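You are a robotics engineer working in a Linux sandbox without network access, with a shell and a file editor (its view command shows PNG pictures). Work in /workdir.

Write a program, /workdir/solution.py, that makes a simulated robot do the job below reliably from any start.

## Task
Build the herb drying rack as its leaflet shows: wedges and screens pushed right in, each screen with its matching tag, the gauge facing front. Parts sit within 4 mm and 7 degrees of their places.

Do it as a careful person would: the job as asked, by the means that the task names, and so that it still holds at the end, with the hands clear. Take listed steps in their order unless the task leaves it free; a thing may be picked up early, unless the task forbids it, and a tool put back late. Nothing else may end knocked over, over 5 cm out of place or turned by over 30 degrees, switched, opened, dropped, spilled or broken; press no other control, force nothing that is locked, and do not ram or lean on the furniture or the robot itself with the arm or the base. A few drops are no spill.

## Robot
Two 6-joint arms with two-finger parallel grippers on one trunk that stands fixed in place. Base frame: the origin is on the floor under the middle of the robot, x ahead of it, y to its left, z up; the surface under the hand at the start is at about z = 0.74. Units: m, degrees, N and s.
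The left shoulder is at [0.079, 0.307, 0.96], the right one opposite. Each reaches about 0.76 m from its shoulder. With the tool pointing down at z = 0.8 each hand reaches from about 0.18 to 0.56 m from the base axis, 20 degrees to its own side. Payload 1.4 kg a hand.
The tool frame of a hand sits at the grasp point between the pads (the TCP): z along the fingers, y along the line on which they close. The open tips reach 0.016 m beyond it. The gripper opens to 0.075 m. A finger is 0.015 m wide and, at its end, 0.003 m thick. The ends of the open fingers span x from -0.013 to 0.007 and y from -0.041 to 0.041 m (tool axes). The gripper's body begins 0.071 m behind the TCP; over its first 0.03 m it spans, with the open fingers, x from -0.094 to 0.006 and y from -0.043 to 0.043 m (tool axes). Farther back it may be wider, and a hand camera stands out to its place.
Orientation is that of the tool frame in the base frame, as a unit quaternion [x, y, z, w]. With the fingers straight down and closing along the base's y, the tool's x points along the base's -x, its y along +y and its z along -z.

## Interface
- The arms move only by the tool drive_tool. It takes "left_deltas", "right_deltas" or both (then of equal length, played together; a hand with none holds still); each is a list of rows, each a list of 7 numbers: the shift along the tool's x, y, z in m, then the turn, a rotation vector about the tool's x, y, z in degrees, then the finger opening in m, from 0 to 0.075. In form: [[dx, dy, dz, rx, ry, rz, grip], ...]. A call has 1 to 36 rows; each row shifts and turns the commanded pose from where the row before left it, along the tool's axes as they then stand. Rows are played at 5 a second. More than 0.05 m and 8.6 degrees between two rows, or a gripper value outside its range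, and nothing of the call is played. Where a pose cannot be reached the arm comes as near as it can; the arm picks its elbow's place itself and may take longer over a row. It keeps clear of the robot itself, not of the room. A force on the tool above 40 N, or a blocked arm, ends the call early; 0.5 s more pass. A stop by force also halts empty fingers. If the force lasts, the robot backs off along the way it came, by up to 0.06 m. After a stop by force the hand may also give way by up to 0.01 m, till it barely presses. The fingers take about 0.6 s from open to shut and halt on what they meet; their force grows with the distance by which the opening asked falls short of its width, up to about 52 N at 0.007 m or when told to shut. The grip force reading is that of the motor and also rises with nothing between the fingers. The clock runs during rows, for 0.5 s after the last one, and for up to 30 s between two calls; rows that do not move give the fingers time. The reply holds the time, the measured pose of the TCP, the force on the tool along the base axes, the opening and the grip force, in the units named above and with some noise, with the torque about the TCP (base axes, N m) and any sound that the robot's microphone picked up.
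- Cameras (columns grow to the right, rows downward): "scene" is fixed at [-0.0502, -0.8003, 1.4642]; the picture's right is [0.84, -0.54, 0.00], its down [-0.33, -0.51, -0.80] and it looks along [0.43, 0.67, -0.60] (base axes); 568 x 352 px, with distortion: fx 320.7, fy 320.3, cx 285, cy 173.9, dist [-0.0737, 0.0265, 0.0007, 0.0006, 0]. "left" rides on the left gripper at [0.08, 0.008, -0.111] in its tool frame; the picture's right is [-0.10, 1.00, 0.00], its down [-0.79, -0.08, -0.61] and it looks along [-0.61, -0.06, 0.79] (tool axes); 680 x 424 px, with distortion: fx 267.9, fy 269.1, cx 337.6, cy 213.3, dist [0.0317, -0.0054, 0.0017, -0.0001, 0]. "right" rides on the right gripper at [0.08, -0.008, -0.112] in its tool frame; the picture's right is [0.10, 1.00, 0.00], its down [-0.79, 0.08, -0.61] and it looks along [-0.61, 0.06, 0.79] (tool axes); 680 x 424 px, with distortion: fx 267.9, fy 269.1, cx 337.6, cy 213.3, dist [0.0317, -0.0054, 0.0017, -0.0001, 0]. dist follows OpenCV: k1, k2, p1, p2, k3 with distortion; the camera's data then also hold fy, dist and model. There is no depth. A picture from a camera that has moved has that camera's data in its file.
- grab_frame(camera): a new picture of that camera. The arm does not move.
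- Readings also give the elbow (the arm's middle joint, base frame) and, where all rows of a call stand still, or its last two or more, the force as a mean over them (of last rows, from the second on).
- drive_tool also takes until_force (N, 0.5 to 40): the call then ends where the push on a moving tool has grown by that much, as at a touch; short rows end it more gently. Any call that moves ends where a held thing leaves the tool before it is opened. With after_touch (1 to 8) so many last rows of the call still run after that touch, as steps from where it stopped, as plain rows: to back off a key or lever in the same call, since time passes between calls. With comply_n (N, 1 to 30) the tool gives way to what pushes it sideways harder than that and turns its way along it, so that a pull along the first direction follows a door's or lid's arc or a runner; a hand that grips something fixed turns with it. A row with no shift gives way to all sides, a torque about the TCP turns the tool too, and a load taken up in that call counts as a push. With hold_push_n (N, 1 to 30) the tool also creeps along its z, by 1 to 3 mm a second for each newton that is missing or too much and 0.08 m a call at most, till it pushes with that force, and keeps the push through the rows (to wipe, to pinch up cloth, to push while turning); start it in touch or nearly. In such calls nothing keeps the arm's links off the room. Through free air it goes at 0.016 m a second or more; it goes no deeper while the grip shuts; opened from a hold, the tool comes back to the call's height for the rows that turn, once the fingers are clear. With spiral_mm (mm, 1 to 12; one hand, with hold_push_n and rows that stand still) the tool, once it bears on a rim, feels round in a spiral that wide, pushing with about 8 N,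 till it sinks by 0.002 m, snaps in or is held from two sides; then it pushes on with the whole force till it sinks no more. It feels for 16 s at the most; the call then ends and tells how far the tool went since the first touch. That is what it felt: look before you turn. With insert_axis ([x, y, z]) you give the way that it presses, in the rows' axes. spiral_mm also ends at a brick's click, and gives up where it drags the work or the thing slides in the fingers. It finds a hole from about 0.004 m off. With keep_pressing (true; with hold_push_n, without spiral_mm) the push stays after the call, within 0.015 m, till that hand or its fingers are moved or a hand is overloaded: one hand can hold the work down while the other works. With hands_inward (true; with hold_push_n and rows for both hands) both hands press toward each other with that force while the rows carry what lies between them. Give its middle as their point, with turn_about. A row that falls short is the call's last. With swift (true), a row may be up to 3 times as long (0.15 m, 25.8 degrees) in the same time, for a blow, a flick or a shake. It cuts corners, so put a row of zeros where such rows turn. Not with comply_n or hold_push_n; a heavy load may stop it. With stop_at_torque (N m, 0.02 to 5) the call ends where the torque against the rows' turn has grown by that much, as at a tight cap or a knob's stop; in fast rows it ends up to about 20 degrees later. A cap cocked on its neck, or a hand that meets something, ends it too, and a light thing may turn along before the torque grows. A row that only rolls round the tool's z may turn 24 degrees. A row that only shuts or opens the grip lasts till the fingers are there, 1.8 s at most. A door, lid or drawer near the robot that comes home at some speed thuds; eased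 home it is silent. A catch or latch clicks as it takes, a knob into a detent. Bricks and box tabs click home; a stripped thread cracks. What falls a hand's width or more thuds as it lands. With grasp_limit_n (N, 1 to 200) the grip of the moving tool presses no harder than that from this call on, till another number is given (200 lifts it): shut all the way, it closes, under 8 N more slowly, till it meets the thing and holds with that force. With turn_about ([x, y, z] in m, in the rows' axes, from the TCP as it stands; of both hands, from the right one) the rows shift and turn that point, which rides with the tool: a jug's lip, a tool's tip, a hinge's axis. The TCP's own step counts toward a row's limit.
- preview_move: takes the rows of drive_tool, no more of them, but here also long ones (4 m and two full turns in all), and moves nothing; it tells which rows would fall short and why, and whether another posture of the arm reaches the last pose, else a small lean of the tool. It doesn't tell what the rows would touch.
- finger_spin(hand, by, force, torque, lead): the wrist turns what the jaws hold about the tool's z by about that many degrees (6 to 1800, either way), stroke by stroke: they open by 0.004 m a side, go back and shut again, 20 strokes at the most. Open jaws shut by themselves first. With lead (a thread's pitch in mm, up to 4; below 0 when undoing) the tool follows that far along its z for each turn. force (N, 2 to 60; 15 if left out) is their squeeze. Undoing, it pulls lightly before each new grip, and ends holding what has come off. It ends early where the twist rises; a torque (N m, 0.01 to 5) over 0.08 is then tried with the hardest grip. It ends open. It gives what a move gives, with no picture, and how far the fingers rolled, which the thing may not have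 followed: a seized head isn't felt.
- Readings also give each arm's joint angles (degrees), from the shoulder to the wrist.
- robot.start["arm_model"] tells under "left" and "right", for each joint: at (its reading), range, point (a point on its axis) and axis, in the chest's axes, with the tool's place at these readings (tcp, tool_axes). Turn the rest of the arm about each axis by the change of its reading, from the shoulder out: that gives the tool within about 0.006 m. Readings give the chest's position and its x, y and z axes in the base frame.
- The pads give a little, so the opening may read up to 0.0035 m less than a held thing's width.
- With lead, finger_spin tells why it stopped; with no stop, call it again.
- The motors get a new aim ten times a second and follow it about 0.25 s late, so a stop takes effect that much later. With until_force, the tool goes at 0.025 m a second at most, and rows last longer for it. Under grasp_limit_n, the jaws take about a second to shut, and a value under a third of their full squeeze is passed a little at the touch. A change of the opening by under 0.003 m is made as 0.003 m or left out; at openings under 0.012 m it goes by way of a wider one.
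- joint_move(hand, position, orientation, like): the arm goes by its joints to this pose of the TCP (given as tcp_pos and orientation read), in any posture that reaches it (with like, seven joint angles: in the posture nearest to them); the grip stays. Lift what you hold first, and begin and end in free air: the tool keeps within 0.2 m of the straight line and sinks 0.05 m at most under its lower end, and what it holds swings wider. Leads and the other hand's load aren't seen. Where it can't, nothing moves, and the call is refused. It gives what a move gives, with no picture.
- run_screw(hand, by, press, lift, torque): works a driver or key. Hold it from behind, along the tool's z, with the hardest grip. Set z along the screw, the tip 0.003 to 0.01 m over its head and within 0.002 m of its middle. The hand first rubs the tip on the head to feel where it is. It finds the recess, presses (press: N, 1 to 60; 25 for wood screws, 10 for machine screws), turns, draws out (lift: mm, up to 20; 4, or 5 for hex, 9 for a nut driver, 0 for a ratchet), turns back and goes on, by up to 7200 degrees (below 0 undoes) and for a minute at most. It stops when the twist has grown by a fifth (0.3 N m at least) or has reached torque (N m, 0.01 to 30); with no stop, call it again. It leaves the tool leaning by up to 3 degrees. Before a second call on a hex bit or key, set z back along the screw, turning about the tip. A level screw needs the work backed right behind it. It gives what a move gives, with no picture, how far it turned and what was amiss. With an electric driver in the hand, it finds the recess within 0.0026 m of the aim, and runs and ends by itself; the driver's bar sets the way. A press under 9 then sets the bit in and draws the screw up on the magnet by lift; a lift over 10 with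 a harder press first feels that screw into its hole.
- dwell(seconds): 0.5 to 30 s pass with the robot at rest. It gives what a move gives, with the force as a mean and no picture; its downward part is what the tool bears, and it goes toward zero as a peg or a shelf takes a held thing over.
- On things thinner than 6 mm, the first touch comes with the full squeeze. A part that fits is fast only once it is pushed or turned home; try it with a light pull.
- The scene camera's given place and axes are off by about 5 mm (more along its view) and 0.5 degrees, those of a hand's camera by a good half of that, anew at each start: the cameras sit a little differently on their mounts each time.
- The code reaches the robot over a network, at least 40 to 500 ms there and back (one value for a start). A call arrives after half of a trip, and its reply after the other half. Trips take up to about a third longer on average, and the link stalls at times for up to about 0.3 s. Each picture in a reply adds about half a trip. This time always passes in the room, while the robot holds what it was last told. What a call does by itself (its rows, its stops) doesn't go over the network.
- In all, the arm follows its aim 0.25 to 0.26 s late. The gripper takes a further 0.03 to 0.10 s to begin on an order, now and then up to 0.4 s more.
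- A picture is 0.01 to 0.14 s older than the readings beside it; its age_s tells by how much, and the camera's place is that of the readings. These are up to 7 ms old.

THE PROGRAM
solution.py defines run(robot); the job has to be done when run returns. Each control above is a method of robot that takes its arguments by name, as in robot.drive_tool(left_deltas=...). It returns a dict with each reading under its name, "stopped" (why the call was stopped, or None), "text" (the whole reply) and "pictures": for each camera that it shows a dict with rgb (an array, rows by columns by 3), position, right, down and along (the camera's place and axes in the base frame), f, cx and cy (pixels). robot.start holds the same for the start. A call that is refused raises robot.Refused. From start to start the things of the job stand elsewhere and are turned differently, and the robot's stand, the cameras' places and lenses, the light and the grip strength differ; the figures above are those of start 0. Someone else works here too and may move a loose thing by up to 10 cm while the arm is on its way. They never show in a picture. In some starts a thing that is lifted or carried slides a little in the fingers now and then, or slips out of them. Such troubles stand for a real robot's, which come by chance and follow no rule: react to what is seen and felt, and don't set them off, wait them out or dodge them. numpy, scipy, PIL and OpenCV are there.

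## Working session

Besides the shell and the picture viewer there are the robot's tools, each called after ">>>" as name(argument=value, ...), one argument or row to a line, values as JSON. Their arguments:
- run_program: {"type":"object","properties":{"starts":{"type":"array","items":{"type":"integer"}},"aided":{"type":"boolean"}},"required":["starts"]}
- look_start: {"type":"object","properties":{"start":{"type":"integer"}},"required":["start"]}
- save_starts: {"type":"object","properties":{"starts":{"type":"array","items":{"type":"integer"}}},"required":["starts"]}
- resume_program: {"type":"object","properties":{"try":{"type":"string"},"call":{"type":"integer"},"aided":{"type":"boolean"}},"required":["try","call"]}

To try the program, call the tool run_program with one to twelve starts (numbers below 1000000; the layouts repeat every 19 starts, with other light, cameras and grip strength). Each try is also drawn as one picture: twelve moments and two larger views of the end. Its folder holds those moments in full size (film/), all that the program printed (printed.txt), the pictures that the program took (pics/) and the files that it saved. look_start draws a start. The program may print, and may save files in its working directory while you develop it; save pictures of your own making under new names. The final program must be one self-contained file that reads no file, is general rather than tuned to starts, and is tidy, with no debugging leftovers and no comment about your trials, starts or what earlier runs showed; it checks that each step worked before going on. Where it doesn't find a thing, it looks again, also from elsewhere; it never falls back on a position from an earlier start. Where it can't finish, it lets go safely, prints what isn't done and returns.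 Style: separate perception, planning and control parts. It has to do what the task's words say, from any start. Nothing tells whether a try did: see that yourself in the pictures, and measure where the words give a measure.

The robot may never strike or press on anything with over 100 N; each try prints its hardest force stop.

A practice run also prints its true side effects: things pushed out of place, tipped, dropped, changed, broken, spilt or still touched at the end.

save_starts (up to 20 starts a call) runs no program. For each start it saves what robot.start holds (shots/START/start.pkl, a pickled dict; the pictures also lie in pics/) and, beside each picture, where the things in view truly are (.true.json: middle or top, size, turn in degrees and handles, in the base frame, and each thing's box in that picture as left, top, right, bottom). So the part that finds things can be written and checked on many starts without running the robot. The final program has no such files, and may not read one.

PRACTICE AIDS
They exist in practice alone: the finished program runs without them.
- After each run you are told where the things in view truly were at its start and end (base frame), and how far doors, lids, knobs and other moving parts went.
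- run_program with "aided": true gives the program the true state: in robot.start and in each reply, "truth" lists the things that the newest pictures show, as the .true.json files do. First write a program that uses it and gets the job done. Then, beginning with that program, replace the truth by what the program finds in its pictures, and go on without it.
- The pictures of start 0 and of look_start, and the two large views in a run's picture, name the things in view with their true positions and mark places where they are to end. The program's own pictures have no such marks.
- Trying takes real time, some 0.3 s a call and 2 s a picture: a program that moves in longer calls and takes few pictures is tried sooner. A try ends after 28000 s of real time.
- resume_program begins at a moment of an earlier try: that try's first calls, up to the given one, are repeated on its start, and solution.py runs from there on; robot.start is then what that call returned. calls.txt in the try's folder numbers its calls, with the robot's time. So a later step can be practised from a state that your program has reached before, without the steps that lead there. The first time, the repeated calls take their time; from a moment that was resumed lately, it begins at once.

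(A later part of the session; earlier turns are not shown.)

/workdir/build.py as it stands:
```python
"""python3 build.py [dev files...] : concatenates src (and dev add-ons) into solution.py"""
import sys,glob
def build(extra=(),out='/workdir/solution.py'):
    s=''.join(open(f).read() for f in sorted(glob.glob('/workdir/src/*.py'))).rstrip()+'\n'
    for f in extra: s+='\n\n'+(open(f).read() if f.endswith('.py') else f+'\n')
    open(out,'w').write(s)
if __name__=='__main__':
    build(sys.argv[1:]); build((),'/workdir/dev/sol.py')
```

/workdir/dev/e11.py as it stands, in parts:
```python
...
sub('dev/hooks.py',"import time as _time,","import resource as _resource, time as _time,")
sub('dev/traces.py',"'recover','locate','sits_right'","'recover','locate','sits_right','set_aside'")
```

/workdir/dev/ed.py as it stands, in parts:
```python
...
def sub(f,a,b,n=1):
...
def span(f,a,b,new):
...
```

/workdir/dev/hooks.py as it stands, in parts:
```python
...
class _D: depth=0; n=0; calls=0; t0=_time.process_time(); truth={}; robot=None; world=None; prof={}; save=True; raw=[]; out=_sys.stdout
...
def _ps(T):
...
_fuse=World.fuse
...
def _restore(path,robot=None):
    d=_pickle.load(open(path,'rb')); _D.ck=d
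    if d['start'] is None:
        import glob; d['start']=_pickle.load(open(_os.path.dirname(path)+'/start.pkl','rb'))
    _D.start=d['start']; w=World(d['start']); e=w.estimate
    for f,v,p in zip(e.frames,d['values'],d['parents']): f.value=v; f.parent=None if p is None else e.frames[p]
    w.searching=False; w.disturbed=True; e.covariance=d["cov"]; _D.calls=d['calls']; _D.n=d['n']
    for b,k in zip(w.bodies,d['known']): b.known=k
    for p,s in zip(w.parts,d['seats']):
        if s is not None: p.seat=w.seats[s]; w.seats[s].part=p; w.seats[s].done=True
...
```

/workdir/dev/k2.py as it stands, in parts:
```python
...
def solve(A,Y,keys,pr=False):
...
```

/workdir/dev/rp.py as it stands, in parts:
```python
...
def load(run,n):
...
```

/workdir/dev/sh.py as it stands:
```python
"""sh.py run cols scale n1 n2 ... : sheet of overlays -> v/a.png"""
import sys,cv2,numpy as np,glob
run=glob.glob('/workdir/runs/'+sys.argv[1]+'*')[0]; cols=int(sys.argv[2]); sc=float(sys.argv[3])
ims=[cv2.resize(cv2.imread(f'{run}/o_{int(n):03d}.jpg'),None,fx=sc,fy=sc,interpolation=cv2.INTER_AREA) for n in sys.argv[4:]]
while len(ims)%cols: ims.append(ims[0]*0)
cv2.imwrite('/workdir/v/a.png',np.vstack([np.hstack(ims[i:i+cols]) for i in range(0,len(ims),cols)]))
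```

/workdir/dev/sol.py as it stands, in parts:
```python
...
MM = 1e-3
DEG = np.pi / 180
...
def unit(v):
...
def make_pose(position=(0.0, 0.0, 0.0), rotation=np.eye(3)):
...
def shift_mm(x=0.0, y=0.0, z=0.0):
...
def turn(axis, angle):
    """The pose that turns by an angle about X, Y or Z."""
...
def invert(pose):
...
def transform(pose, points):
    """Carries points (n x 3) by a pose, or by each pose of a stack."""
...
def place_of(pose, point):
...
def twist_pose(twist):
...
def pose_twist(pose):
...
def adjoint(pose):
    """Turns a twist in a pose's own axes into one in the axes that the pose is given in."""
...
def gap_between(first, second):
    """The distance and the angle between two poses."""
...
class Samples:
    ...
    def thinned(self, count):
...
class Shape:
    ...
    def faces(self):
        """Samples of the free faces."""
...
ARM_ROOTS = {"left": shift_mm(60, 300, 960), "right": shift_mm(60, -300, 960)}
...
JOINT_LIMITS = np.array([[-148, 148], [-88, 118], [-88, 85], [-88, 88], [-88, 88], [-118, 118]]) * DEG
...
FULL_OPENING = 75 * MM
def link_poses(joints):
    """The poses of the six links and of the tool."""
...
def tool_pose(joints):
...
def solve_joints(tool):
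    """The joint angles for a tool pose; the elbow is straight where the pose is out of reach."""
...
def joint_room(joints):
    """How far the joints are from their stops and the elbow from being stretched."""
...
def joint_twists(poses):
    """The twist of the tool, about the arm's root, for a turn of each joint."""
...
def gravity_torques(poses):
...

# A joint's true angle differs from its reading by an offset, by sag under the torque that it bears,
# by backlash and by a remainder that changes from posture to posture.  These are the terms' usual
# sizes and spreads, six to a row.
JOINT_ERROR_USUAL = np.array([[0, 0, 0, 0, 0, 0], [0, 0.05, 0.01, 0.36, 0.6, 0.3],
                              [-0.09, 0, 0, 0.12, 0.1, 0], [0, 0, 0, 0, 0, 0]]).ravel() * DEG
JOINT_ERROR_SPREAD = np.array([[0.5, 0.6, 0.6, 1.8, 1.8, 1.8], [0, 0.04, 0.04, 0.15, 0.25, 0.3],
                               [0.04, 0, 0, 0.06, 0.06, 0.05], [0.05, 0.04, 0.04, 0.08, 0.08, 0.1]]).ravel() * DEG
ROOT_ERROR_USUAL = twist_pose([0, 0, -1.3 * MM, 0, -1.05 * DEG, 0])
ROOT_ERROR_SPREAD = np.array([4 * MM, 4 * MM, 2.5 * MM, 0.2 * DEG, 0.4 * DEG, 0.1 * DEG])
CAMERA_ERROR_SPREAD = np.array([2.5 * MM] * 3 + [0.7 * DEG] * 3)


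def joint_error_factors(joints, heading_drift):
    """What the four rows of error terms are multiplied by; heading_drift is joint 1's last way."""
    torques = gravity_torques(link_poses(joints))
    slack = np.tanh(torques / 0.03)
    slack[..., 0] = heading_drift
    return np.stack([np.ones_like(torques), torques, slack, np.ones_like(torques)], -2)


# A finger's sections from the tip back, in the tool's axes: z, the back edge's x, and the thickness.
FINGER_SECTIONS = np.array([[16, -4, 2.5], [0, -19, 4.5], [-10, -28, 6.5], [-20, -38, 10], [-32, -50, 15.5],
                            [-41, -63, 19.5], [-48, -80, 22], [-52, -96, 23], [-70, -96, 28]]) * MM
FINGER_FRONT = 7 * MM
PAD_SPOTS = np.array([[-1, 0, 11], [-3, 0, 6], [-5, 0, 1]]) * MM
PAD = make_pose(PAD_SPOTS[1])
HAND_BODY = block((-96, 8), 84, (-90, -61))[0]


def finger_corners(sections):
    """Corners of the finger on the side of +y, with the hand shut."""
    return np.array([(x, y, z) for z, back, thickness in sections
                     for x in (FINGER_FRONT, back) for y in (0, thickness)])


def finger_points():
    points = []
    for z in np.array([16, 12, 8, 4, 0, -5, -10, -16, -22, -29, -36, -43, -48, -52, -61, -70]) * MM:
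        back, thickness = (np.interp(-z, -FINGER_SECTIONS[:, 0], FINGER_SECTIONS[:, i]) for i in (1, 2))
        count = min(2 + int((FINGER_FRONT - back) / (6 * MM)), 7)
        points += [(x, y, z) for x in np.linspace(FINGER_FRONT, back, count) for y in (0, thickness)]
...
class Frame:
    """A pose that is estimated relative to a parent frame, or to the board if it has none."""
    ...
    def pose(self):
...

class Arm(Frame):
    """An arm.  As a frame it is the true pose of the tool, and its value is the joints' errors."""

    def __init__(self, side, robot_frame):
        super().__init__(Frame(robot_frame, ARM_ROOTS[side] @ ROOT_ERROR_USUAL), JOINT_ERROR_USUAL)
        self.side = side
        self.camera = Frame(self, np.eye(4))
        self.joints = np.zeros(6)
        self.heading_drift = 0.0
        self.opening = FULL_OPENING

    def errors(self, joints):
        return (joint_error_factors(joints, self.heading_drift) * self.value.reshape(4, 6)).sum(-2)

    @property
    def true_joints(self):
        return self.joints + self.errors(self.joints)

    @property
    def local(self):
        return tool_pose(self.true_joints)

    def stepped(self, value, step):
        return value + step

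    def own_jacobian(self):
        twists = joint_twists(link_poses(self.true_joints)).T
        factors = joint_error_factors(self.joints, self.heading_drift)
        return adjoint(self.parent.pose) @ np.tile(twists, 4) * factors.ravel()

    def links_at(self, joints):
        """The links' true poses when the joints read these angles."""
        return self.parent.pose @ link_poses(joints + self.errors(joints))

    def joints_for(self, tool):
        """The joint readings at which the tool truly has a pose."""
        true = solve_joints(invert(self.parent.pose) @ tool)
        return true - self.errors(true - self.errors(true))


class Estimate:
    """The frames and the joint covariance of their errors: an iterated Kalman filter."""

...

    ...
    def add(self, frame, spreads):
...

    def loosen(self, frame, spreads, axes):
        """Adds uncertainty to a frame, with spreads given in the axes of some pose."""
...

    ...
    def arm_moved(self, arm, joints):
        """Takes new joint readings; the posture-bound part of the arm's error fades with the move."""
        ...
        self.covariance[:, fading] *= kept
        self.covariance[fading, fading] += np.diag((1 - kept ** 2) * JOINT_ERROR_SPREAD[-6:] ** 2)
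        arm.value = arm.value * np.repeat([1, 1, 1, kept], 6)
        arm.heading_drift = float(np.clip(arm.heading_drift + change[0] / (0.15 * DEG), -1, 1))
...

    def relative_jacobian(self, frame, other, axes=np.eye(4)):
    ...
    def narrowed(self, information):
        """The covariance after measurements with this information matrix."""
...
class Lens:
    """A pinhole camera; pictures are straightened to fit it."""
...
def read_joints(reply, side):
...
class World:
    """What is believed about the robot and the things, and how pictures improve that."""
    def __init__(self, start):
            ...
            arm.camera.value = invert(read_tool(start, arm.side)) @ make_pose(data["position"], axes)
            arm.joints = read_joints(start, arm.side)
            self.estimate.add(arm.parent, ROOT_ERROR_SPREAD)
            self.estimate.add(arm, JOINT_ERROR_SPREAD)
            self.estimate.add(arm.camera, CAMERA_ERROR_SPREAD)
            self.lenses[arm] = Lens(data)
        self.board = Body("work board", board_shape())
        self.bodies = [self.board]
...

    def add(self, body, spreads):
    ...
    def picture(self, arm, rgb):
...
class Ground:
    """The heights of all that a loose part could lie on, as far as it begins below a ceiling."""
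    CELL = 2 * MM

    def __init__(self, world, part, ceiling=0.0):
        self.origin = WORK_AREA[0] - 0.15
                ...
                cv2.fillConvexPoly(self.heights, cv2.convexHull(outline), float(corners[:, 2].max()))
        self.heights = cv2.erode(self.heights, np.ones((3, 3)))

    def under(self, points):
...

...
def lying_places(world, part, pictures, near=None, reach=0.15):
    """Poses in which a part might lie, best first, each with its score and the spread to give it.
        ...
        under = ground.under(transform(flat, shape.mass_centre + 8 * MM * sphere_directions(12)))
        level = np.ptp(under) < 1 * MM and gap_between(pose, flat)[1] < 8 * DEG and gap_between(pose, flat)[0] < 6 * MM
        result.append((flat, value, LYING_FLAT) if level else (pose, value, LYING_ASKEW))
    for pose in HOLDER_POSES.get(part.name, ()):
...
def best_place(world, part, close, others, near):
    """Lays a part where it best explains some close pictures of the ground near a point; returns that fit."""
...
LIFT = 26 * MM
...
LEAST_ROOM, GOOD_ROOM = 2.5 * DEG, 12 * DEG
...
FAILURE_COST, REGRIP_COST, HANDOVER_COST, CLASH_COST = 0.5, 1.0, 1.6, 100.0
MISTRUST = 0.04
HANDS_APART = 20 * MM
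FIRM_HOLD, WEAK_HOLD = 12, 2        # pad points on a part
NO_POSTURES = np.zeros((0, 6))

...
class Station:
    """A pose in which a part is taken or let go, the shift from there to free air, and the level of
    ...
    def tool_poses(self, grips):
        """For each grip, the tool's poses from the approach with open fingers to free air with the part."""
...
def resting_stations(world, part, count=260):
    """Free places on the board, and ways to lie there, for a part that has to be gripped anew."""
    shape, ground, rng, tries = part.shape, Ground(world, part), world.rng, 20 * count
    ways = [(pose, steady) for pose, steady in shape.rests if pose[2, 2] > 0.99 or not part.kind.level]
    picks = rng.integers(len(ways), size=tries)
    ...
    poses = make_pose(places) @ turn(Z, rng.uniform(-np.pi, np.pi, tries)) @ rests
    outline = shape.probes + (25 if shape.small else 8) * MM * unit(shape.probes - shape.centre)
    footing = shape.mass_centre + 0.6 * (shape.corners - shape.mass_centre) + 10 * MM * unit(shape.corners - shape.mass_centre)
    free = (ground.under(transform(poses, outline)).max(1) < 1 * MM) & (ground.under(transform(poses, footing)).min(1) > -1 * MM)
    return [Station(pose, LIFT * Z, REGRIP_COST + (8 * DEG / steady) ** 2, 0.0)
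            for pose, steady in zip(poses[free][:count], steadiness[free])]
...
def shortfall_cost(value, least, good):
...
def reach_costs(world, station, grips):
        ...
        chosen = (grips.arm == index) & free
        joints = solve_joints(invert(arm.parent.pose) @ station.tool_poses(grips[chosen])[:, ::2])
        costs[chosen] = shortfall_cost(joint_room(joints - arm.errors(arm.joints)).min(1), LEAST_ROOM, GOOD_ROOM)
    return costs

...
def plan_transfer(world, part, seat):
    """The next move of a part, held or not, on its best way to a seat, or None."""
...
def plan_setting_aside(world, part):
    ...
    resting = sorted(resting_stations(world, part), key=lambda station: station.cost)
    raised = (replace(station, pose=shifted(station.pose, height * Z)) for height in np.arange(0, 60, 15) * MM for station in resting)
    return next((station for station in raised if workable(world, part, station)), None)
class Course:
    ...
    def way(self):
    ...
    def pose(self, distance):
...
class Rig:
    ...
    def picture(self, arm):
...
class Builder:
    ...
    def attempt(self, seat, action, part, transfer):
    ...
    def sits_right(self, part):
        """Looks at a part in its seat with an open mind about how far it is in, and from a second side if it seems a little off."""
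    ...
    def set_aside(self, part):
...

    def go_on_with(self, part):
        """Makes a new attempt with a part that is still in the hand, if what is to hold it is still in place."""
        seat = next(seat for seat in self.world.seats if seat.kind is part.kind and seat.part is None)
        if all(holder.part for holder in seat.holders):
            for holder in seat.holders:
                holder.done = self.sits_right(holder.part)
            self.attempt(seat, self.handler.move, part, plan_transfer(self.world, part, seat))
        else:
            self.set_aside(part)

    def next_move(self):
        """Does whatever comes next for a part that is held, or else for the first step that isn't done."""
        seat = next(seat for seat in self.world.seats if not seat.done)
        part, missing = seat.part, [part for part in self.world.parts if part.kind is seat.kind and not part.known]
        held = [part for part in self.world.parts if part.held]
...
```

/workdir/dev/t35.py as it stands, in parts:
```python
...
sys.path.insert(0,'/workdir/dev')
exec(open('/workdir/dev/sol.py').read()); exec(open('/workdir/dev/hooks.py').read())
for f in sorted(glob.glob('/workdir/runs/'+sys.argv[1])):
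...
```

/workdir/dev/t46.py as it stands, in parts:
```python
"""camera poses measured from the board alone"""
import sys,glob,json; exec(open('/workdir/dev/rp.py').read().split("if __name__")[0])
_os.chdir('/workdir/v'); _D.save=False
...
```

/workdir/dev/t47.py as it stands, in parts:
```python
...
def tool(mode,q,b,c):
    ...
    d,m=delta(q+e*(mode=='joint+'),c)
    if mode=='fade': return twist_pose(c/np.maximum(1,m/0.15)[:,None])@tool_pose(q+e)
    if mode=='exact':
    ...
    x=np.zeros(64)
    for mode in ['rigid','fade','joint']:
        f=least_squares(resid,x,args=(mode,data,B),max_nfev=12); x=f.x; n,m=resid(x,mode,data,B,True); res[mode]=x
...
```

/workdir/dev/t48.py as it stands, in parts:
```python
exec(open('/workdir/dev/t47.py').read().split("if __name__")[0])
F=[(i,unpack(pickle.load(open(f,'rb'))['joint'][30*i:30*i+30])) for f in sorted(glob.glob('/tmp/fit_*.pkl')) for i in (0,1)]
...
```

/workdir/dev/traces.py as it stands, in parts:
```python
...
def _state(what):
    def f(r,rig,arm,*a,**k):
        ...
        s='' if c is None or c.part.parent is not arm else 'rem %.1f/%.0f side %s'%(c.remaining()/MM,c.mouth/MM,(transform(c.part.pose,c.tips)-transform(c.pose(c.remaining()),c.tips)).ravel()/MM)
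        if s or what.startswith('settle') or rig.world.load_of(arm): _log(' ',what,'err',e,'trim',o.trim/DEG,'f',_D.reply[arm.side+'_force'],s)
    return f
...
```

```bash
cd /workdir/dev; cat ed.py; cat > /tmp/e1.py <<'E'
from ed import *
span('30',"# A joint's true angle differs","# A finger's sections",'''# A joint's true angle differs from its reading by an offset, by sag under the torque that it bears,
# by backlash and by a remainder that changes from posture to posture: these are the last four rows of
# error terms.  The first row is a twist of the tool about the root, which the joints make between them,
# up to some angle, and by which the tool's place is read about right in the home pose.
ARM_ERROR_USUAL = np.concatenate([np.array([0.5, 0, -1.3]) * MM, np.array([
    0, -1.05, 0,
    0, 0.3, 0.15, 0, 0, 0,
    0, 0.05, 0.01, 0.36, 0.6, 0.3,
    -0.09, 0, 0, 0.12, 0.1, 0,
    0, 0, 0, 0, 0, 0]) * DEG])
ARM_ERROR_SPREAD = np.concatenate([np.array([40, 40, 40]) * MM, np.array([
    0.2, 0.4, 0.1,
    0.5, 0.5, 0.5, 2.5, 2, 2.2,
    0, 0.04, 0.04, 0.15, 0.25, 0.3,
    0.04, 0, 0, 0.06, 0.06, 0.05,
    0.05, 0.04, 0.04, 0.08, 0.08, 0.1]) * DEG])
LARGEST_SHARE = 8.6 * DEG
HOME_POSE = shift_mm(337, 0, 30) @ turn(Y, np.pi)
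HOME_ERROR_SPREAD = 1.5 * MM
CAMERA_ERROR_SPREAD = np.array([2.5 * MM] * 3 + [0.7 * DEG] * 3)


def joint_error_factors(poses, heading_drift):
    """What the joints' own error terms are multiplied by; heading_drift is joint 1's last way."""
    torques = gravity_torques(poses)
    slack = np.tanh(torques / 0.03)
    slack[..., 0] = heading_drift
    return np.stack([np.ones_like(torques), torques, slack, np.ones_like(torques)], -2)


def excess(shares):
    return np.maximum(np.abs(shares).max(-1, keepdims=True) / LARGEST_SHARE, 1)


def share_factors(poses, twist):
    """The matrix that gives each joint's share in making a twist."""
    twists = joint_twists(poses)
    factors = np.linalg.solve(twists @ np.swapaxes(twists, -1, -2) + 2e-5 * np.eye(6), twists)
    return factors / excess(factors @ twist)[..., None]


''')
span('40',"class Arm(Frame):","class Estimate:",'''class Arm(Frame):
    """An arm.  As a frame it is the true pose of the tool, and its value is the error terms."""

    def __init__(self, side, robot_frame):
        super().__init__(Frame(robot_frame, ARM_ROOTS[side]), ARM_ERROR_USUAL)
        self.side = side
        self.camera = Frame(self, np.eye(4))
        self.joints = solve_joints(HOME_POSE)
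        self.heading_drift = 0.0
        self.opening = FULL_OPENING

    def own_errors(self, poses):
        return (joint_error_factors(poses, self.heading_drift) * self.value[6:].reshape(4, 6)).sum(-2)

    def errors(self, joints):
        poses, twist = link_poses(joints), self.value[:6]
        return self.own_errors(poses) + share_factors(poses, twist) @ twist

    @property
    def true_joints(self):
        return self.joints + self.errors(self.joints)

    @property
    def local(self):
        return tool_pose(self.true_joints)

    def stepped(self, value, step):
        return value + step

    def own_jacobian(self):
        poses = link_poses(self.joints)
        factors = np.hstack([share_factors(poses, self.value[:6]), *map(np.diag, joint_error_factors(poses, self.heading_drift))])
        return adjoint(self.parent.pose) @ joint_twists(link_poses(self.true_joints)).T @ factors

    def links_at(self, joints):
        """The links' true poses when the joints read these angles."""
        return self.parent.pose @ link_poses(joints + self.errors(joints))

    def rough_joints_for(self, tool):
        """Nearly the joint readings at which the tool truly has a pose, and the joints' true angles there."""
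        true, read = (solve_joints(invert(root) @ tool) for root in (self.parent.pose, self.parent.pose @ twist_pose(self.value[:6])))
        return true - (true - read) / excess(true - read) - self.own_errors(link_poses(self.joints)), true

    def joints_for(self, tool):
        rough, true = self.rough_joints_for(tool)
        return true - self.errors(true - self.errors(rough))


''')
sub('40',"JOINT_ERROR_SPREAD[-6:]","ARM_ERROR_SPREAD[-6:]")
sub('40',"np.repeat([1, 1, 1, kept], 6)","np.repeat([1, 1, 1, 1, kept], 6)")
sub('40','''    def loosen(self, frame, spreads, axes):''','''    def add_arm(self, arm):
        """Adds an arm that is still taken to be in its home pose, and its camera."""
        self.add(arm, ARM_ERROR_SPREAD)
        self.add(arm.camera, CAMERA_ERROR_SPREAD)
        rows = self.relative_jacobian(arm, arm.parent, arm.pose)[:3] / HOME_ERROR_SPREAD
        self.covariance = self.narrowed(rows.T @ rows)

    def loosen(self, frame, spreads, axes):''')
sub('44','''            arm.joints = read_joints(start, arm.side)
            self.estimate.add(arm.parent, ROOT_ERROR_SPREAD)
            self.estimate.add(arm, JOINT_ERROR_SPREAD)
            self.estimate.add(arm.camera, CAMERA_ERROR_SPREAD)
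            self.lenses[arm] = Lens(data)
''','''            self.estimate.add_arm(arm)
            arm.joints, self.lenses[arm] = read_joints(start, arm.side), Lens(data)
''')
sub('52','''        joints = solve_joints(invert(arm.parent.pose) @ station.tool_poses(grips[chosen])[:, ::2])
        costs[chosen] = shortfall_cost(joint_room(joints - arm.errors(arm.joints)).min(1), LEAST_ROOM, GOOD_ROOM)
''','''        joints, _ = arm.rough_joints_for(station.tool_poses(grips[chosen])[:, ::2])
        costs[chosen] = shortfall_cost(joint_room(joints).min(1), LEAST_ROOM, GOOD_ROOM)
''')
E
PYTHONPATH=. python3 /tmp/e1.py; cd ..; python3 build.py; python3 dev/lint.py; cat > dev/t49.py <<'E'
exec(open('/workdir/dev/sol.py').read()); import time
np.set_printoptions(precision=2,suppress=True,linewidth=200)
a=Arm('left',Frame(None,np.eye(4))); print('home err',(a.local-HOME_POSE)[:3,3]/MM)
rng=np.random.default_rng(0); q=rng.uniform(*JOINT_LIMITS.T,(20000,6))*(.5,1,1,1,1,1); q=q[joint_room(q)>2.5*DEG]; L=link_poses(q); q=q[(L[:,5,0,3]*np.cos(q[:,0])+L[:,5,1,3]*np.sin(q[:,0])>.1)&(L[:,6,2,3]>-.22)]
for c in ((8,3),(24,0),(-25,-6)):
    a.value=ARM_ERROR_USUAL.copy(); a.value[:2]=np.array(c)*MM; a.value[9]=c[0]/4.5*DEG
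    T=a.links_at(q)[:,6]; t=time.time(); j=a.joints_for(T); t=time.time()-t; e=gap_between(a.links_at(j)[:,6],T)[0]/MM
    r=a.rough_joints_for(T)[0]; cap=np.abs(share_factors(link_poses(q),a.value[:6])@a.value[:6]).max(1)>8.59*DEG
    print(c,len(q),'%.1fus'%(t/len(q)*1e6),'capped %.2f'%cap.mean(),np.percentile(e,[50,90,99,99.9,100]),'room err',np.percentile(np.abs(joint_room(r)-joint_room(q))/DEG,[50,90,99,100]))
    print(q[np.argsort(-e)[:3]]/DEG)
E
python3 dev/t49.py
```

```text
"""tiny edit helper: from ed import sub"""
def sub(f,a,b,n=1):
    p='/workdir/'+(f if '/' in f else __import__('glob').glob('/workdir/src/%s*'%f)[0][9:]); s=open(p).read()
    assert s.count(a)==n or (n==0 and a in s),(f,s.count(a),a[:70]); open(p,'w').write(s.replace(a,b))
def span(f,a,b,new):
    p='/workdir/'+(f if '/' in f else __import__('glob').glob('/workdir/src/%s*'%f)[0][9:]); s=open(p).read()
    i=s.index(a); j=s.index(b,i) if b else len(s); open(p,'w').write(s[:i]+new+s[j:])
unused ['run']
attrs {'stop', 'dwell', 'vertices', 'Refused', 'equations', 'grab_frame', 'CELL', 'start', 'drive_tool', 'joint_move'}
lines 3267 longest 141
home err [-1.    0.    0.45]
(8, 3) 7466 10.3us capped 0.05 [0.   0.01 0.08 0.19 1.01] room err [  0.1    0.41 195.   234.51]
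[[-57.92  72.11  43.58  66.16 -76.79  98.13]
 [ 31.37  79.43  29.51  76.61  85.37  57.09]
 [-73.02  72.96  54.02  23.12 -79.58 -15.61]]
(24, 0) 7466 11.0us capped 0.33 [0.01 0.06 0.3  1.13 5.47] room err [  0.2    0.64 200.7  244.7 ]
[[ 60.06  20.3   67.87  72.78  85.43 -78.38]
 [ 65.82 -25.78  65.04 -65.82 -80.12  41.04]
 [-71.24  65.49  53.8   56.45  70.73 101.38]]
(-25, -6) 7466 12.4us capped 0.43 [ 0.02  0.09  0.45  3.07 19.02] room err [  0.24   0.71   4.08 232.25]
[[-49.82  -8.45 -25.53  36.69  84.73 102.48]
 [ 61.95 -45.8   57.94   6.43  81.39 -32.85]
 [-63.44 -48.43  72.41 -25.48 -82.05  -5.43]]
```

```bash
cd /workdir/dev; export OMP_NUM_THREADS=1 OPENBLAS_NUM_THREADS=1; cat > /tmp/e2.py <<'E'
from ed import *
sub('30',"np.array([0.5, 0, -1.3]) * MM","np.array([1, 0, -1.3]) * MM")
sub('dev/hooks.py',"    for f,v,p in zip(e.frames,d['values'],d['parents']): f.value=v; f.parent=None if p is None else e.frames[p]\n",
"""    if len(d['values'])>len(e.frames):
        v=d['values']; arm=lambda i,s:np.r_[pose_twist(invert(ARM_ROOTS[s])@v[i]),v[i+1]]; keep=[i for i in range(len(v)) if i not in (1,4)]
        v[2],v[5]=arm(1,'left'),arm(4,'right'); d['values']=[v[i] for i in keep]; d['parents']=[keep.index(d['parents'][i]) if d['parents'][i] in keep else None for i in keep]
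    for f,v,p in zip(e.frames,d['values'],d['parents']):
        f.value=v
        if not isinstance(f,Arm): f.parent=None if p is None else e.frames[p]
""")
sub('dev/traces.py',"_D.reply[arm.side+'_force']","_D.reply.get(arm.side+'_force')")
sub('dev/t47.py',"    if mode=='fade'","""    if mode=='simple':
        tw=joint_twists(link_poses(q)); d=np.linalg.solve(tw@np.swapaxes(tw,-1,-2)+2e-5*np.eye(6),tw)@c; d=d/np.maximum(1,np.abs(d).max(1,keepdims=True)/.15)
    if mode=='fade'""")
sub('dev/t47.py',"['rigid','fade','joint']","['simple','joint']")
E
PYTHONPATH=. python3 /tmp/e2.py; cd ..; python3 build.py; cd dev; (python3 t47.py 038_start7 037_start2 & python3 t47.py 038_start11 037_start12; wait) | grep -v "^  "; grep -n "STEP\|Setback\|UNMATCH" ../runs/038_start11/log.txt | head -20; sed -n 60,112p ../src/70_scout.py
```

```text
038_start11 26 capped 8 simple 173/5.1 joint 174/5.0
038_start7 92 capped 2 simple 515/3.6 joint 515/3.6
037_start12 95 capped 0 simple 347/3.3 joint 348/3.3
037_start2 102 capped 0 simple 384/3.3 joint 383/3.2
76:   37 c50   ==== STEP right frame
120:   47 c103  ==== STEP left frame
169:   56 c151  ==== STEP top bar
187:   72 c177   !! Setback the right hand doesn't get to its place
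199:   76 c183  !! Setback no way was found to handle the top bar
212:   81 c191  !! Setback no way was found to handle the top bar
224:   85 c197  !! Setback no way was found to handle the top bar
237:   89 c203  !! Setback no way was found to handle the top bar
249:   92 c209  !! Setback no way was found to handle the top bar
261:   97 c215  !! Setback no way was found to handle the top bar
        while len(pictures) < 2 or (len(pictures) < 9 and needs.sum() > 0.25 * whole):
            foci = points[world.rng.choice(len(points), 200, p=needs ** 2 / (needs ** 2).sum())]
            arm = self.take_view(self.both_spaces(), foci, (0.26, 0.36), covering_worth(points, needs), SCAN_HEIGHT)
            pictures.append(self.look(arm))
            needs = needs * (1 - 0.8 * sharpness(Sight(world, arm), arm.camera.pose, points))
        return [picture for picture in pictures if picture.matched]

    def view_of(self, part, shunned=(), arms=None):
        """Moves a camera to where it can best measure a part that lies somewhere; returns its arm."""
        world = self.world
        question = point_rows(transform(part.pose, box_corners(part.shape.bounds))) @ part.jacobian(world.estimate.size)
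        worth = measuring_worth(world, [part, world.board, world.base], question)
        spaces = {arm: space for arm, space in self.both_spaces().items() if arms is None or arm in arms}
        return self.take_view(spaces, part.centre, np.array([0.15, 0.2]) + part.shape.radius / 2, worth, CLOSE_HEIGHT, shunned)

    def examine(self, part, pose, pictures):
        """Looks closely where a part is supposed to lie, and takes it as known if it is seen there."""
        close = []
        while len(close) < 4:
            self.world.estimate.reset(part, None, pose, LYING_ASKEW)
            part.known = True
            arm = self.view_of(part, [picture.pose[:3, 3] for picture in close])
            part.known = False
            close.append(self.look(arm))
            fit = best_place(self.world, part, close, pictures, part.centre)
            pose, enough = part.pose, len(close) >= 1 + part.shape.small
            if fit.edges < HARDLY_THERE or (enough and fit.score > SURELY_THERE):
                break
        part.known = fit.edges > HARDLY_THERE and fit.score > LIKELY_THERE
        return part.known

    def find(self, part, pictures, near=None, reach=0.15):
        """Tries the likeliest places for a part that some pictures suggest."""
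        part.known = False
        centres = [near] if near is None or near[2] < 50 * MM else [near, near * (1, 1, 0)]
        places = [place for centre in centres if pictures for place in lying_places(self.world, part, pictures, centre, reach)]
        places.sort(key=lambda place: -place[1])
        return any(self.examine(part, pose, pictures) for pose, _, _ in distinct_places(places, 2, 50 * MM))

    def search(self, part):
        """Looks for a part that isn't where it was thought to be, in ever wider circles; returns whether it was found."""
        circles = [(part.lost_at, reach) for reach in (0.13, 0.25) if part.lost_at is not None] + 2 * [(None, None)]
        for arm in self.world.arms:
            self.rig.rise(arm)
        self.world.searching = True
        try:
            return any(self.find(part, self.scan(*circle), *circle) for circle in circles)
        finally:
            self.world.searching = False

    def inspect(self, part, most_views=4, shunned=()):
        """Measures how a part lies in its seat; returns whether it was seen there.  That takes the less
        evidence the more often it has been sought in vain elsewhere."""
```

```bash
cd /workdir/dev; export OMP_NUM_THREADS=1 OPENBLAS_NUM_THREADS=1; cat > /tmp/e3.py <<'E'
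from ed import *
sub('46','''    """The heights of all that a loose part could lie on, as far as it begins below a ceiling."""
    CELL = 2 * MM

    def __init__(self, world, part, ceiling=0.0):''','''    """The heights of all that a loose part could lie on, as far as it begins below a ceiling.  Outlines
    are drawn a little too narrow, or else generously."""
    CELL = 2 * MM

    def __init__(self, world, part, ceiling=0.0, generous=False):''')
sub('46',"        self.heights = cv2.erode(self.heights, np.ones((3, 3)))\n","        self.heights = cv2.dilate(self.heights, np.ones((7, 7))) if generous else cv2.erode(self.heights, np.ones((3, 3)))\n")
sub('52',"    shape, ground, rng, tries = part.shape, Ground(world, part), world.rng, 20 * count\n","    shape, rng, tries = part.shape, world.rng, 20 * count\n")
span('52',"    outline = shape.probes + (25 if","    return [Station(pose, LIFT * Z, REGRIP_COST",'''    outline = np.vstack([shape.faces.thinned(150).points, shape.probes + (19 if shape.small else 2) * MM * unit(shape.probes - shape.centre)])
    footing = shape.mass_centre + 0.6 * (shape.corners - shape.mass_centre) + 10 * MM * unit(shape.corners - shape.mass_centre)
    free = Ground(world, part, generous=True).under(transform(poses, outline)).max(1) < 1 * MM
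    free &= Ground(world, part).under(transform(poses, footing)).min(1) > -1 * MM
''')
sub('52',"for height in np.arange(0, 60, 15) * MM for station in resting)","for height in LETTING_GO_HEIGHTS for station in resting)")
sub('52',"HANDS_APART = 20 * MM\n","HANDS_APART = 20 * MM\nLETTING_GO_HEIGHTS = np.array([0, 3, 7, 12, 20, 30, 45]) * MM\n")
span('78',"    def go_on_with(self, part):","    def next_move(self):",'''    def go_on_with(self, part):
        """Makes a new attempt with a part that is still in the hand, if what is to hold it is still in place
        and there is a way to do so."""
        seat, transfer = next(seat for seat in self.world.seats if seat.kind is part.kind and seat.part is None), None
        if all(holder.part for holder in seat.holders):
            for holder in seat.holders:
                holder.done = self.sits_right(holder.part)
            transfer = plan_transfer(self.world, part, seat)
        if transfer is None:
            self.set_aside(part)
        else:
            self.attempt(seat, self.handler.move, part, transfer)

''')
E
PYTHONPATH=. python3 /tmp/e3.py; cd ..; python3 build.py; for s in 8 4 9; do echo == $s; grep "Setback\|STOPPED" runs/038_start$s/log.txt | cut -c1-130; done; ./lb 038_start8 415 520 | cut -c1-170
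```

```text
== 8
  143 c427   STOPPED stopped in row 7 (left hand): the held thing left the tool; the commanded pose is now the measured one
  143 c427   !! Setback the left arm was stopped: stopped in row 7 (left hand): the held thing left the tool; the commanded pose i
  198 c500   !! Setback the calendula screen was not found
  223 c540   !! Setback the fingers did not close on the calendula screen
  264 c605   !! Setback the calendula screen has shifted in the fingers
  268 c611  !! Setback no way was found to handle the calendula screen
== 4
   86 c239  !! Setback no way was found to handle the wedge
   91 c250  !! Setback no way was found to handle the wedge
   98 c261  !! Setback no way was found to handle the wedge
  103 c272  !! Setback no way was found to handle the wedge
  132 c412   !! Setback the nettle screen isn't where it was
  211 c594    !! Setback the calendula tag has missed its seat
  222 c634     !! Setback the left hand doesn't get to its place
== 9
   38 c82    !! Setback the side frame isn't where it was
   53 c143   !! Setback the side frame does not go in
  196 c576    !! Setback the calendula tag has missed its seat
  208 c590    !! Setback the calendula tag isn't seen in the hand
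  240 c653   !! Setback the calendula tag isn't seen in its seat
c427 STOPPED stopped in row 7 (left hand): the held thing left the tool; the commanded pose is now the measured one
c427 TEXT stopped in row 7 (left hand): the held thing left the tool; the commanded pose is now the measured one
c427 !!  left arm was stopped: stopped in row 7 (left hand): the held thing left the tool; the commanded pose is now the measured one
c436 SEATED right frame off (0.4 -0.1 0.1|-0.0 -0.0 -0.1)
c438 SEATED left frame off (-0.5 0.1 0.2|-0.1 -0.1 0.0)
c438 search calendula screen
c472 pic 105 right UNMATCHED 0.44 racb 0.40/-0.2/339 chas 0.13/0.7/1269
c500 !!  calendula screen was not found
c505 ERR calen [ 5.8 -225.7 80.1] tilt 0/5
c507 ERR calen [ 5.8 -225.6 80.2] tilt 0/5
c509 ERR calen [ 5.9 -225.6 80.1] tilt 0/5
c509 search calendula screen
```

```bash
cd /workdir; awk '{c=substr($2,2)+0} c>=438 && c<=660' runs/038_start8/log.txt | grep -v "settle\|glide\|travel\|park\|-> " | cut -c7-150 | sed 's/  */ /g' | head -130
```

```text
c438 pic 88 left OK 0.88 sidf 0.88/0.7/2090
c438 SEATED left frame off (-0.5 0.1 0.2|-0.1 -0.1 0.0) nominal (-0.5 0.1 0.2|-0.1 -0.1 0.0)
c438 locate calendula screen [calendula screen]
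c438 search calendula screen
c438 scan 0.1300
c440 pic 89 left OK 1.09 
c442 pic 90 left OK 1.01 
c442 find calendula screen 0.1300
c442 examine calendula screen (55.8 225.4 11.6|0.1 -0.0 0.0)
c444 pic 91 left OK 1.04 
c446 pic 92 left OK 1.07 
c446 scan 0.2500
c448 pic 93 left OK 0.96 
c448 LEAN 1.8
c450 pic 94 left OK 0.86 
c450 LEAN 0.6
c452 pic 95 left OK 0.79 
c452 find calendula screen 0.2500
c452 examine calendula screen (57.0 226.2 0.0|-0.0 -0.0 -0.0)
c454 pic 96 left OK 0.74 
c454 LEAN 2.3
c456 pic 97 left OK 1.12 
c456 LEAN 0.6
c456 scan None None
c458 pic 98 right OK 1.08 
c460 pic 99 left OK 0.83 
c462 pic 100 left OK 1.10 
c464 pic 101 right OK 0.83 
c466 pic 102 left OK 1.09 
c468 pic 103 right OK 0.93 
c468 LEAN 2.1
c470 pic 104 left OK 1.02 
c472 pic 105 right UNMATCHED 0.44 racb 0.40/-0.2/339 chas 0.13/0.7/1269
c472 LEAN 15.0
c472 find calendula screen None None
c472 examine calendula screen (57.1 226.5 4.0|-1.0 2.0 1.5)
c474 pic 106 left OK 0.80 
c474 LEAN 1.3
c474 examine calendula screen (-208.0 -450.4 55.2|0.4 90.0 0.0)
c476 pic 107 right OK 1.24 
c476 scan None None
c478 pic 108 right OK 0.92 
c480 pic 109 left OK 0.88 racb 0.08/-0.4/275
c482 pic 110 left OK 0.98 
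c484 pic 111 right OK 0.87 racb -0.19/-0.5/286
c486 pic 112 right OK 0.90 
c488 pic 113 left OK 0.82 racb -0.05/-0.7/231
c490 pic 114 right OK 1.06 
c492 pic 115 left OK 1.07 
c492 find calendula screen None None
c492 examine calendula screen (57.4 225.8 0.0|-0.4 -0.0 0.0)
c494 pic 116 left OK 0.74 
c494 examine calendula screen (-191.4 -388.6 73.6|92.3 19.4 100.2)
c496 pic 117 right OK 1.13 
c498 pic 118 right OK 0.68 racb -0.01/-0.3/395
c500 pic 119 right OK 0.91 
c500 LEAN 2.3
c500 !! Setback the calendula screen was not found
c500 recover 
c503 locate calendula screen [calendula screen]
c505 pic 120 left OK 0.84 cals -0.17/-0.5/907
c505 ERR calen [ 5.8 -225.7 80.1] tilt 0/5
c507 pic 121 left OK 0.63 cals -0.10/-0.7/1492
c507 ERR calen [ 5.8 -225.6 80.2] tilt 0/5
c509 pic 122 left OK 0.70 cals -0.08/-0.4/426
c509 ERR calen [ 5.9 -225.6 80.1] tilt 0/5
c509 search calendula screen
c509 scan 0.1300
c512 pic 123 left OK 1.10 
c514 pic 124 left OK 0.92 
c514 find calendula screen 0.1300
c514 examine calendula screen (58.5 226.2 0.0|-0.8 -0.0 0.0)
c516 pic 125 left OK 1.05 
c516 scan 0.2500
c518 pic 126 left OK 0.86 
c518 LEAN 0.5
c520 pic 127 left OK 1.08 
c522 pic 128 left OK 0.80 
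c522 LEAN 1.6
c522 find calendula screen 0.2500
c522 examine calendula screen (57.2 226.6 0.0|-0.1 -0.0 0.0)
c524 pic 129 left OK 1.02 
c524 plan calendula screen r26 c6.39 (-1.7 182.7 22.0|-0.1 -42.5 0.1) > (-50.6 -42.1 279.4|96.0 -60.5 -56.4) short 0
c524 take calendula screen
c529 pic 130 right OK 0.85 cals 0.40/0.8/1288
c529 ERR calen [ 2.8 0.3 -2.6] tilt 8/5
c540 width 0.0 force 43
c540 !! Setback the fingers did not close on the calendula screen
c540 recover 
c546 sits_right side frame
c548 pic 131 right OK 0.75 sidf 0.79/0.8/2366
c548 SEATED right frame off (0.6 -0.2 0.2|0.1 0.2 -0.2) nominal (0.6 -0.2 0.2|0.1 0.2 -0.2)
c548 sits_right side frame
c550 pic 132 right OK 0.80 sidf 0.80/0.8/3000
c550 SEATED left frame off (-0.3 -0.1 0.2|-0.0 0.0 -0.0) nominal (-0.3 -0.1 0.2|-0.0 0.0 -0.0)
c550 plan calendula screen l14 c6.59 (-0.4 226.3 22.9|-0.0 -27.2 -0.7) > (-139.7 179.2 276.5|31.0 -12.3 -50.8) short 0
c550 take calendula screen
c553 pic 133 left OK 0.83 cals 0.49/0.7/1190
c558 width 15.2 force 57
c561 pic 134 left OK 0.82 cals 0.28/0.6/1057
c561 ERR calen [ 1.8 -0.5 -2.1] tilt 8/5
c562 pic 135 left OK 0.83 cals 0.31/0.6/1057
c562 ERR calen [ 1.8 -0.5 -2.1] tilt 8/5
c562 hand_over calendula screen
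c564 pic 136 left OK 0.68 racb 0.28/-0.1/403 cals 0.38/0.4/1065
c564 in hand moved [ 0.2 0.1 -0.1 -0. 1.8 0.2]
c565 pic 137 left OK 0.68 racb 0.25/-0.1/403 cals 0.41/0.4/1066
c568 pic 138 right OK 0.49 cals 0.23/-0.4/1052
c572 width 6.0 force 57
c576 pic 139 right OK 0.59 cals 0.44/-0.4/1452
c577 pic 140 right OK 0.59 cals 0.45/-0.4/1447
c577 hand_over calendula screen
c581 pic 141 right OK 0.53 cals 0.41/-0.4/1558
c582 pic 142 right OK 0.54 cals 0.43/-0.4/1562
c586 pic 143 left OK 0.81 cals 0.51/0.7/1297
c586 in hand moved [ 0.6 -0.1 -1.2 0.1 0.2 1.8]
c590 width 15.1 force 57
c594 pic 144 left OK 0.80 cals 0.47/0.7/1507
c594 insert calendula screen
c596 observe 
c597 pic 145 left OK 0.61 cals 0.17/0.1/1510
c597 LEAN 0.4
c597 ERR calen [-0.2 1.3 5.1] tilt 0/175
c598 pic 146 left OK 0.61 cals 0.13/0.1/1510
c598 ERR calen [-0.2 1.3 5.1] tilt 0/175
c601 pic 147 right OK 0.83 cals 0.62/-0.4/1199
c601 in hand moved [ 0.6 0. -0.9 0.1 2.8 0.1]
c601 ERR calen [-0.8 1.7 2. ] tilt 3/175
c603 pic 148 right OK 0.80 cals 0.30/-0.5/900
c603 ERR calen [-0.6 1.8 1.8] tilt 3/175
```

```bash
cd /workdir; python3 dev/sh.py 038_start8 2 0.7 91 92 129 130; awk '{c=substr($2,2)+0} c>=400 && c<=428' runs/038_start8/log.txt | grep  "plan\|pic\|ERR\|width" | cut -c7-170 | sed 's/  */ /g'; sed -n 1,125p src/25_parts.py | grep -n -i -A12 "def screen_kind\|^HOLDER_POSES"; grep -n -A22 "def screen_shape" src/20_shapes.py;  grep -n -A26 "def board_shape" src/20_shapes.py
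```

```text
c404 pic 81 right OK 0.76 nett 0.42/0.5/58
c406 pic 82 right OK 0.77 nett 0.41/0.5/42
c411 pic 83 left OK 0.76 racb 0.40/-0.3/762 nett 0.61/0.3/250
c414 pic 84 left OK 0.81 nett 0.68/0.5/239
c414 plan calendula screen l14 c0.82 (24.1 204.8 18.0|0.1 -40.0 0.1) > (0.9 0.2 104.0|-0.1 -40.0 -0.1) short 0
c417 pic 85 left OK 0.92 cals 0.77/0.7/1254
c422 width 15.2 force 58
c425 pic 86 left OK 0.96 cals 0.94/0.7/1207
65:def screen_kind(herb):
66-    pinches = [Pinch(Y, 14.6, [(x, 0, z, cost) for x, cost in ((-51, 0), (-56, 0.03), (-61, 0.12)) for z in (8, 10, 12)]),
67-               Pinch(Y, 26, [(-50, 44, 10, 0.5)]), Pinch(X, 6, [(-37, side * 73, 10, 1.5) for side in (1, -1)])]
68-    return Kind(herb + " screen", screen_shape(herb), pinches, 0.6, X, 101 * MM, [(67, -66, 0), (67, 66, 0)],
69-                ((25, 0), (60, 4)), (0.0, 25 * MM), level=True)
70-
71-
72-def tag_kind(herb):
73-    pinches = [Pinch(Y, 36, [(0, 0, 20, 0), (0, 0, 23, 0.05)]),
74-               Pinch(X, 4, [(0, y, 21, abs(y) / 200) for y in (-11, 0, 11)]),
75-               Pinch(Y, 36, [(side * x, 0, z, 0) for side in (1, -1) for x in (4.5, 5.5, 6.5, 7.5) for z in (19, 23)], True)]
76-    return Kind(herb + " tag", tag_shape(herb), pinches, 0.03, -Z, 12 * MM, [(0, -6, 0), (0, 6, 0)], leans=(0.0, -5 * DEG, 5 * DEG))
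77-
--
118:HOLDER_POSES = {
119-    "side frame": [shift_mm(90, 337, 22), shift_mm(90, 393, 22) @ turn(Z, np.pi)],
120-    "nettle tag": [shift_mm(-115, 334, 5)], "calendula tag": [shift_mm(-115, 396, 5)],
121-    "lavender tag": [shift_mm(-45, 334, 5)], "chamomile tag": [shift_mm(-45, 396, 5)],
122-    "gauge": [shift_mm(80, -395, 5) @ turn(Z, quarter * np.pi / 2) for quarter in range(4)],
123-}
124-
125-
233:def screen_shape(herb):
234-    """A screen: the handle points along -x."""
235-    tray = hollowed(block((-34, 67.2), 132, (0, 12), "pine"), block((-35, 61.2), 120, 40))
236-    socket = hollowed(block((-57, -40), about(44, 26), (0, 16), "brass"), block(about(-48.8, 7), about(44, 15), (3, 20)))
237-    front = [block((-40, -34), 151.6, (0, 16), herb), block((-68, -40), 14.6, (0.5, 15.5), herb)]
238-    bed = Shape([block((-34, 61.2), 120, (0, 9), herb + " bed")]).faces
239-    return Shape(front + tray + socket, bulk=[block((-34, 61.2), 120, (0, 9))], round_faces=[bed[bed.outward[:, 2] > 0]])
240-
241-
242-def tag_shape(herb):
243-    """A tag: its face looks along -x."""
244-    return Shape([block(4, 36, (12, 28), herb), block(3.9, 12, (0, 12), herb)], spacing=1.5)
245-
246-
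247-def gauge_shape():
248-    """The gauge: its dial looks along -x."""
249-    middle, radius, depth = 40, 22, 14
250-    angles = np.arange(0, 360, 5) * DEG
251-    spokes = np.column_stack([0 * angles, np.cos(angles), np.sin(angles)])
252-    tangents = np.cross(X, spokes)
253-    arcs = np.arange(len(angles)) // 9
254-    edges = [Samples((middle * Z + x * X + r * spokes) * MM, out * spokes + np.sign(x) * X, tangents, 1000 * number + arcs)
255-             for number, (x, r, out) in enumerate(((-6.8, 21.8, 1), (6.8, 21.8, 1), (-7.1, 19.4, 0)), 1)]
194:def board_shape():
195-    return Shape([block(330, 860, (-BOARD_THICKNESS, 0), "teal"),
196-                  block(about(90, 90), about(365, 90), (0, 22), "pine"),
197-                  block(about(-115, 20), about(365, 104), (0, 16), "pine"),
198-                  block(about(-45, 20), about(365, 104), (0, 16), "pine"),
199-                  block(about(80, 28), about(-395, 28), (0, 18), "pine")], spacing=5)
200-
201-
202-def base_shape():
203-    slots = [block(74, about(side * FRAME_OFFSET, 10.8), (6, 30)) for side in (1, -1)]
204-    return Shape(hollowed(block(120, 190, (0, BASE_TOP), "walnut"), *slots), spacing=3)
205-
206-
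207-def frame_shape():
208-    """A side frame: the origin is under its foot, the runners point along y."""
209-    blocks = [block(100, 17.4, (0, 12), "pine"), block(100, 7.6, (164, 178), "pine"),
210-              block(70, 8, (-18, 0), "pine")]
211-    blocks += hollowed(block(30, 8, (178, 213), "pine"), block(7.6, 20, (193.5, 204.2)))
212-    blocks += [block((side * 34, side * 50), 7.6, (12, 164), "pine") for side in (1, -1)]
213-    for level in 16 + RUNNER_PITCH * np.arange(4):
214-        blocks += [block(92, (3.8, 13), (level, level + 6), "pine"), block(68, 7.6, (level, level + 15), "pine")]
215-    return Shape(blocks, spacing=3)
216-
217-
218-def bar_shape():
219-    slots = [block(32, about(side * FRAME_OFFSET, 10), 40) for side in (1, -1)]
220-    return Shape(hollowed(block(48, 196, (0, 16), "cherry"), *slots, block(11.8, 11.8, 40)))
```

View /workdir/v/a.png

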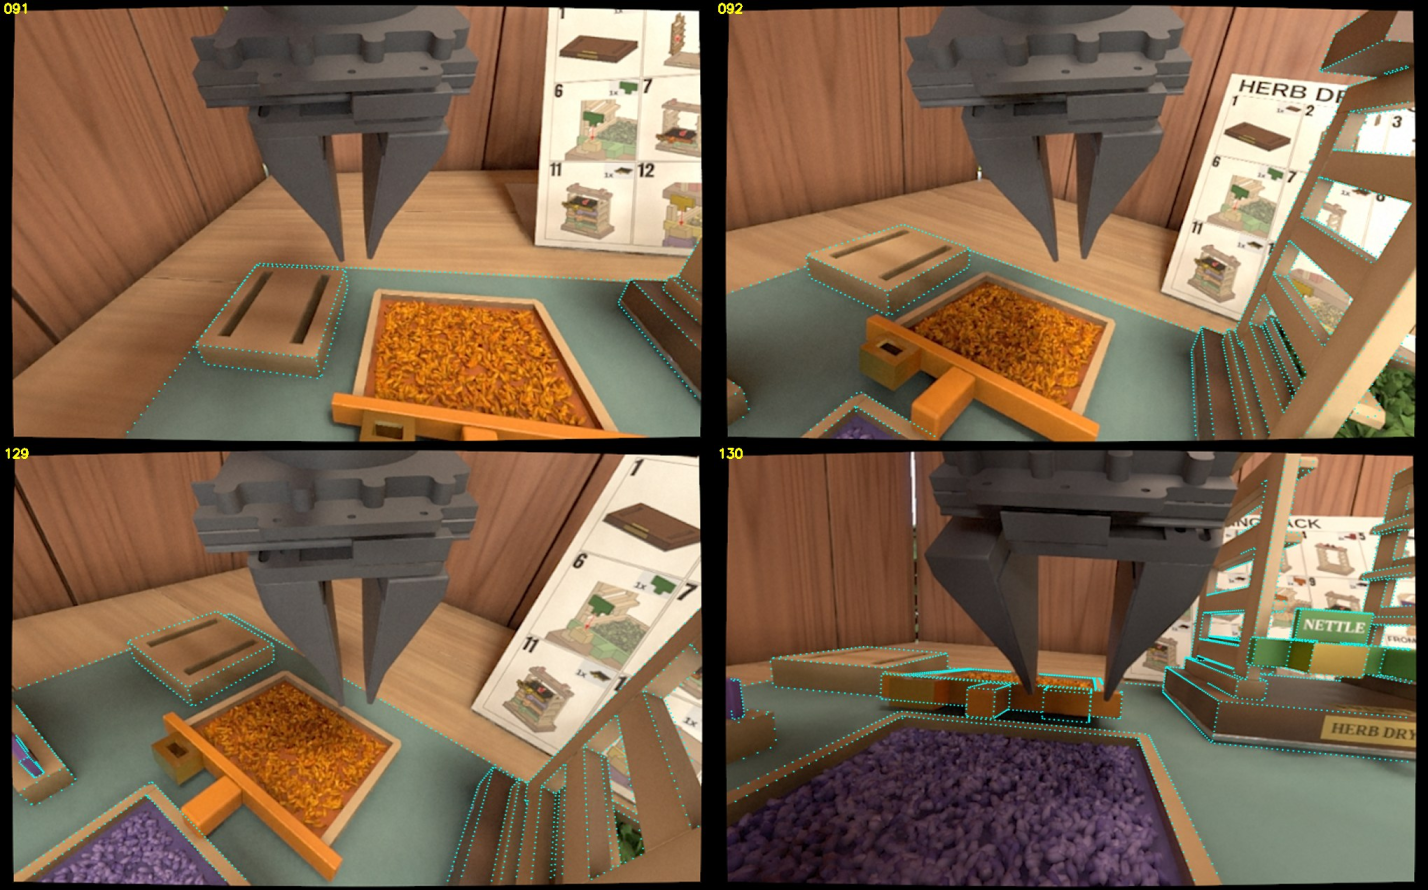

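```bash
cd /workdir/dev; export OMP_NUM_THREADS=1 OPENBLAS_NUM_THREADS=1; cat >> rp.py <<'E'
E
python3 - <<'E'
from ed import *
sub('dev/rp.py',"if __name__==",'''def saved_picture(w,run,call):
    import glob,json; from PIL import Image
    f=glob.glob('/workdir/runs/%s/pics/%03d_*t.json'%(run,call))[0]; j=json.load(open(f)); i=int('right' in f); arm=w.arms[i]
    cam=make_pose(j['position'],Rotation.from_matrix(np.column_stack([j['right'],j['down'],j['along']])).as_matrix())
    if not hasattr(_D,'mounts'): _D.mounts=[a.camera.value for a in World(_D.start).arms]
    w.estimate.arm_moved(arm,solve_joints(invert(ARM_ROOTS[arm.side])@cam@invert(_D.mounts[i])))
    pic=w.picture(arm,np.array(Image.open(f[:-4]+'png').convert('RGB'))); _fuse(w,pic); return pic
if __name__==''')
E
cat > t50.py <<'E'
import sys; exec(open('/workdir/dev/rp.py').read().split("if __name__")[0])
_os.chdir('/workdir/v'); _D.save=False; run='038_start8'
w=_restore('/workdir/runs/%s/bad_105.pkl'%run).world; p=[p for p in w.parts if p.name=='calendula screen'][0]; p.lost_at=np.array([60,200,40])*MM; w.searching=True
P=[saved_picture(w,run,c) for c in (440,442,444,446,524)]
for seed in range(4):
    w.rng=np.random.default_rng(seed); p.known=False
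    pl=lying_places(w,p,P[:2],p.lost_at,.13); print(_ps(pl[0][0]),'%.2f'%pl[0][1],end=' ')
    for close in (P[2:3],P[4:]):
        f=best_place(w,p,close,P[:2],place_of(pl[0][0],p.shape.centre)); print(_ps(p.pose),'%.2f %.2f'%(f.edges,f.score),end=' ')
    print()
E
python3 t50.py; python3 - <<'E'
from ed import *
sub('46',"        level = np.ptp(under) < 1 * MM and gap_between(pose, flat)[1] < 8 * DEG and gap_between(pose, flat)[0] < 6 * MM\n",
"""        shift, lean = gap_between(pose, flat)
        level = np.ptp(under) < 1 * MM and shift < 6 * MM and lean < (1.5 if fallen and large else 8) * DEG
""")
E
cd ..; python3 build.py; python3 dev/t50.py
```

```text
Traceback (most recent call last):
  File "/workdir/dev/t50.py", line 4, in <module>
    P=[saved_picture(w,run,c) for c in (440,442,444,446,524)]
       ~~~~~~~~~~~~~^^^^^^^^^
  File "<string>", line 8, in saved_picture
IndexError: list index out of range
Traceback (most recent call last):
  File "/workdir/dev/t50.py", line 4, in <module>
    P=[saved_picture(w,run,c) for c in (440,442,444,446,524)]
       ~~~~~~~~~~~~~^^^^^^^^^
  File "<string>", line 8, in saved_picture
IndexError: list index out of range
```

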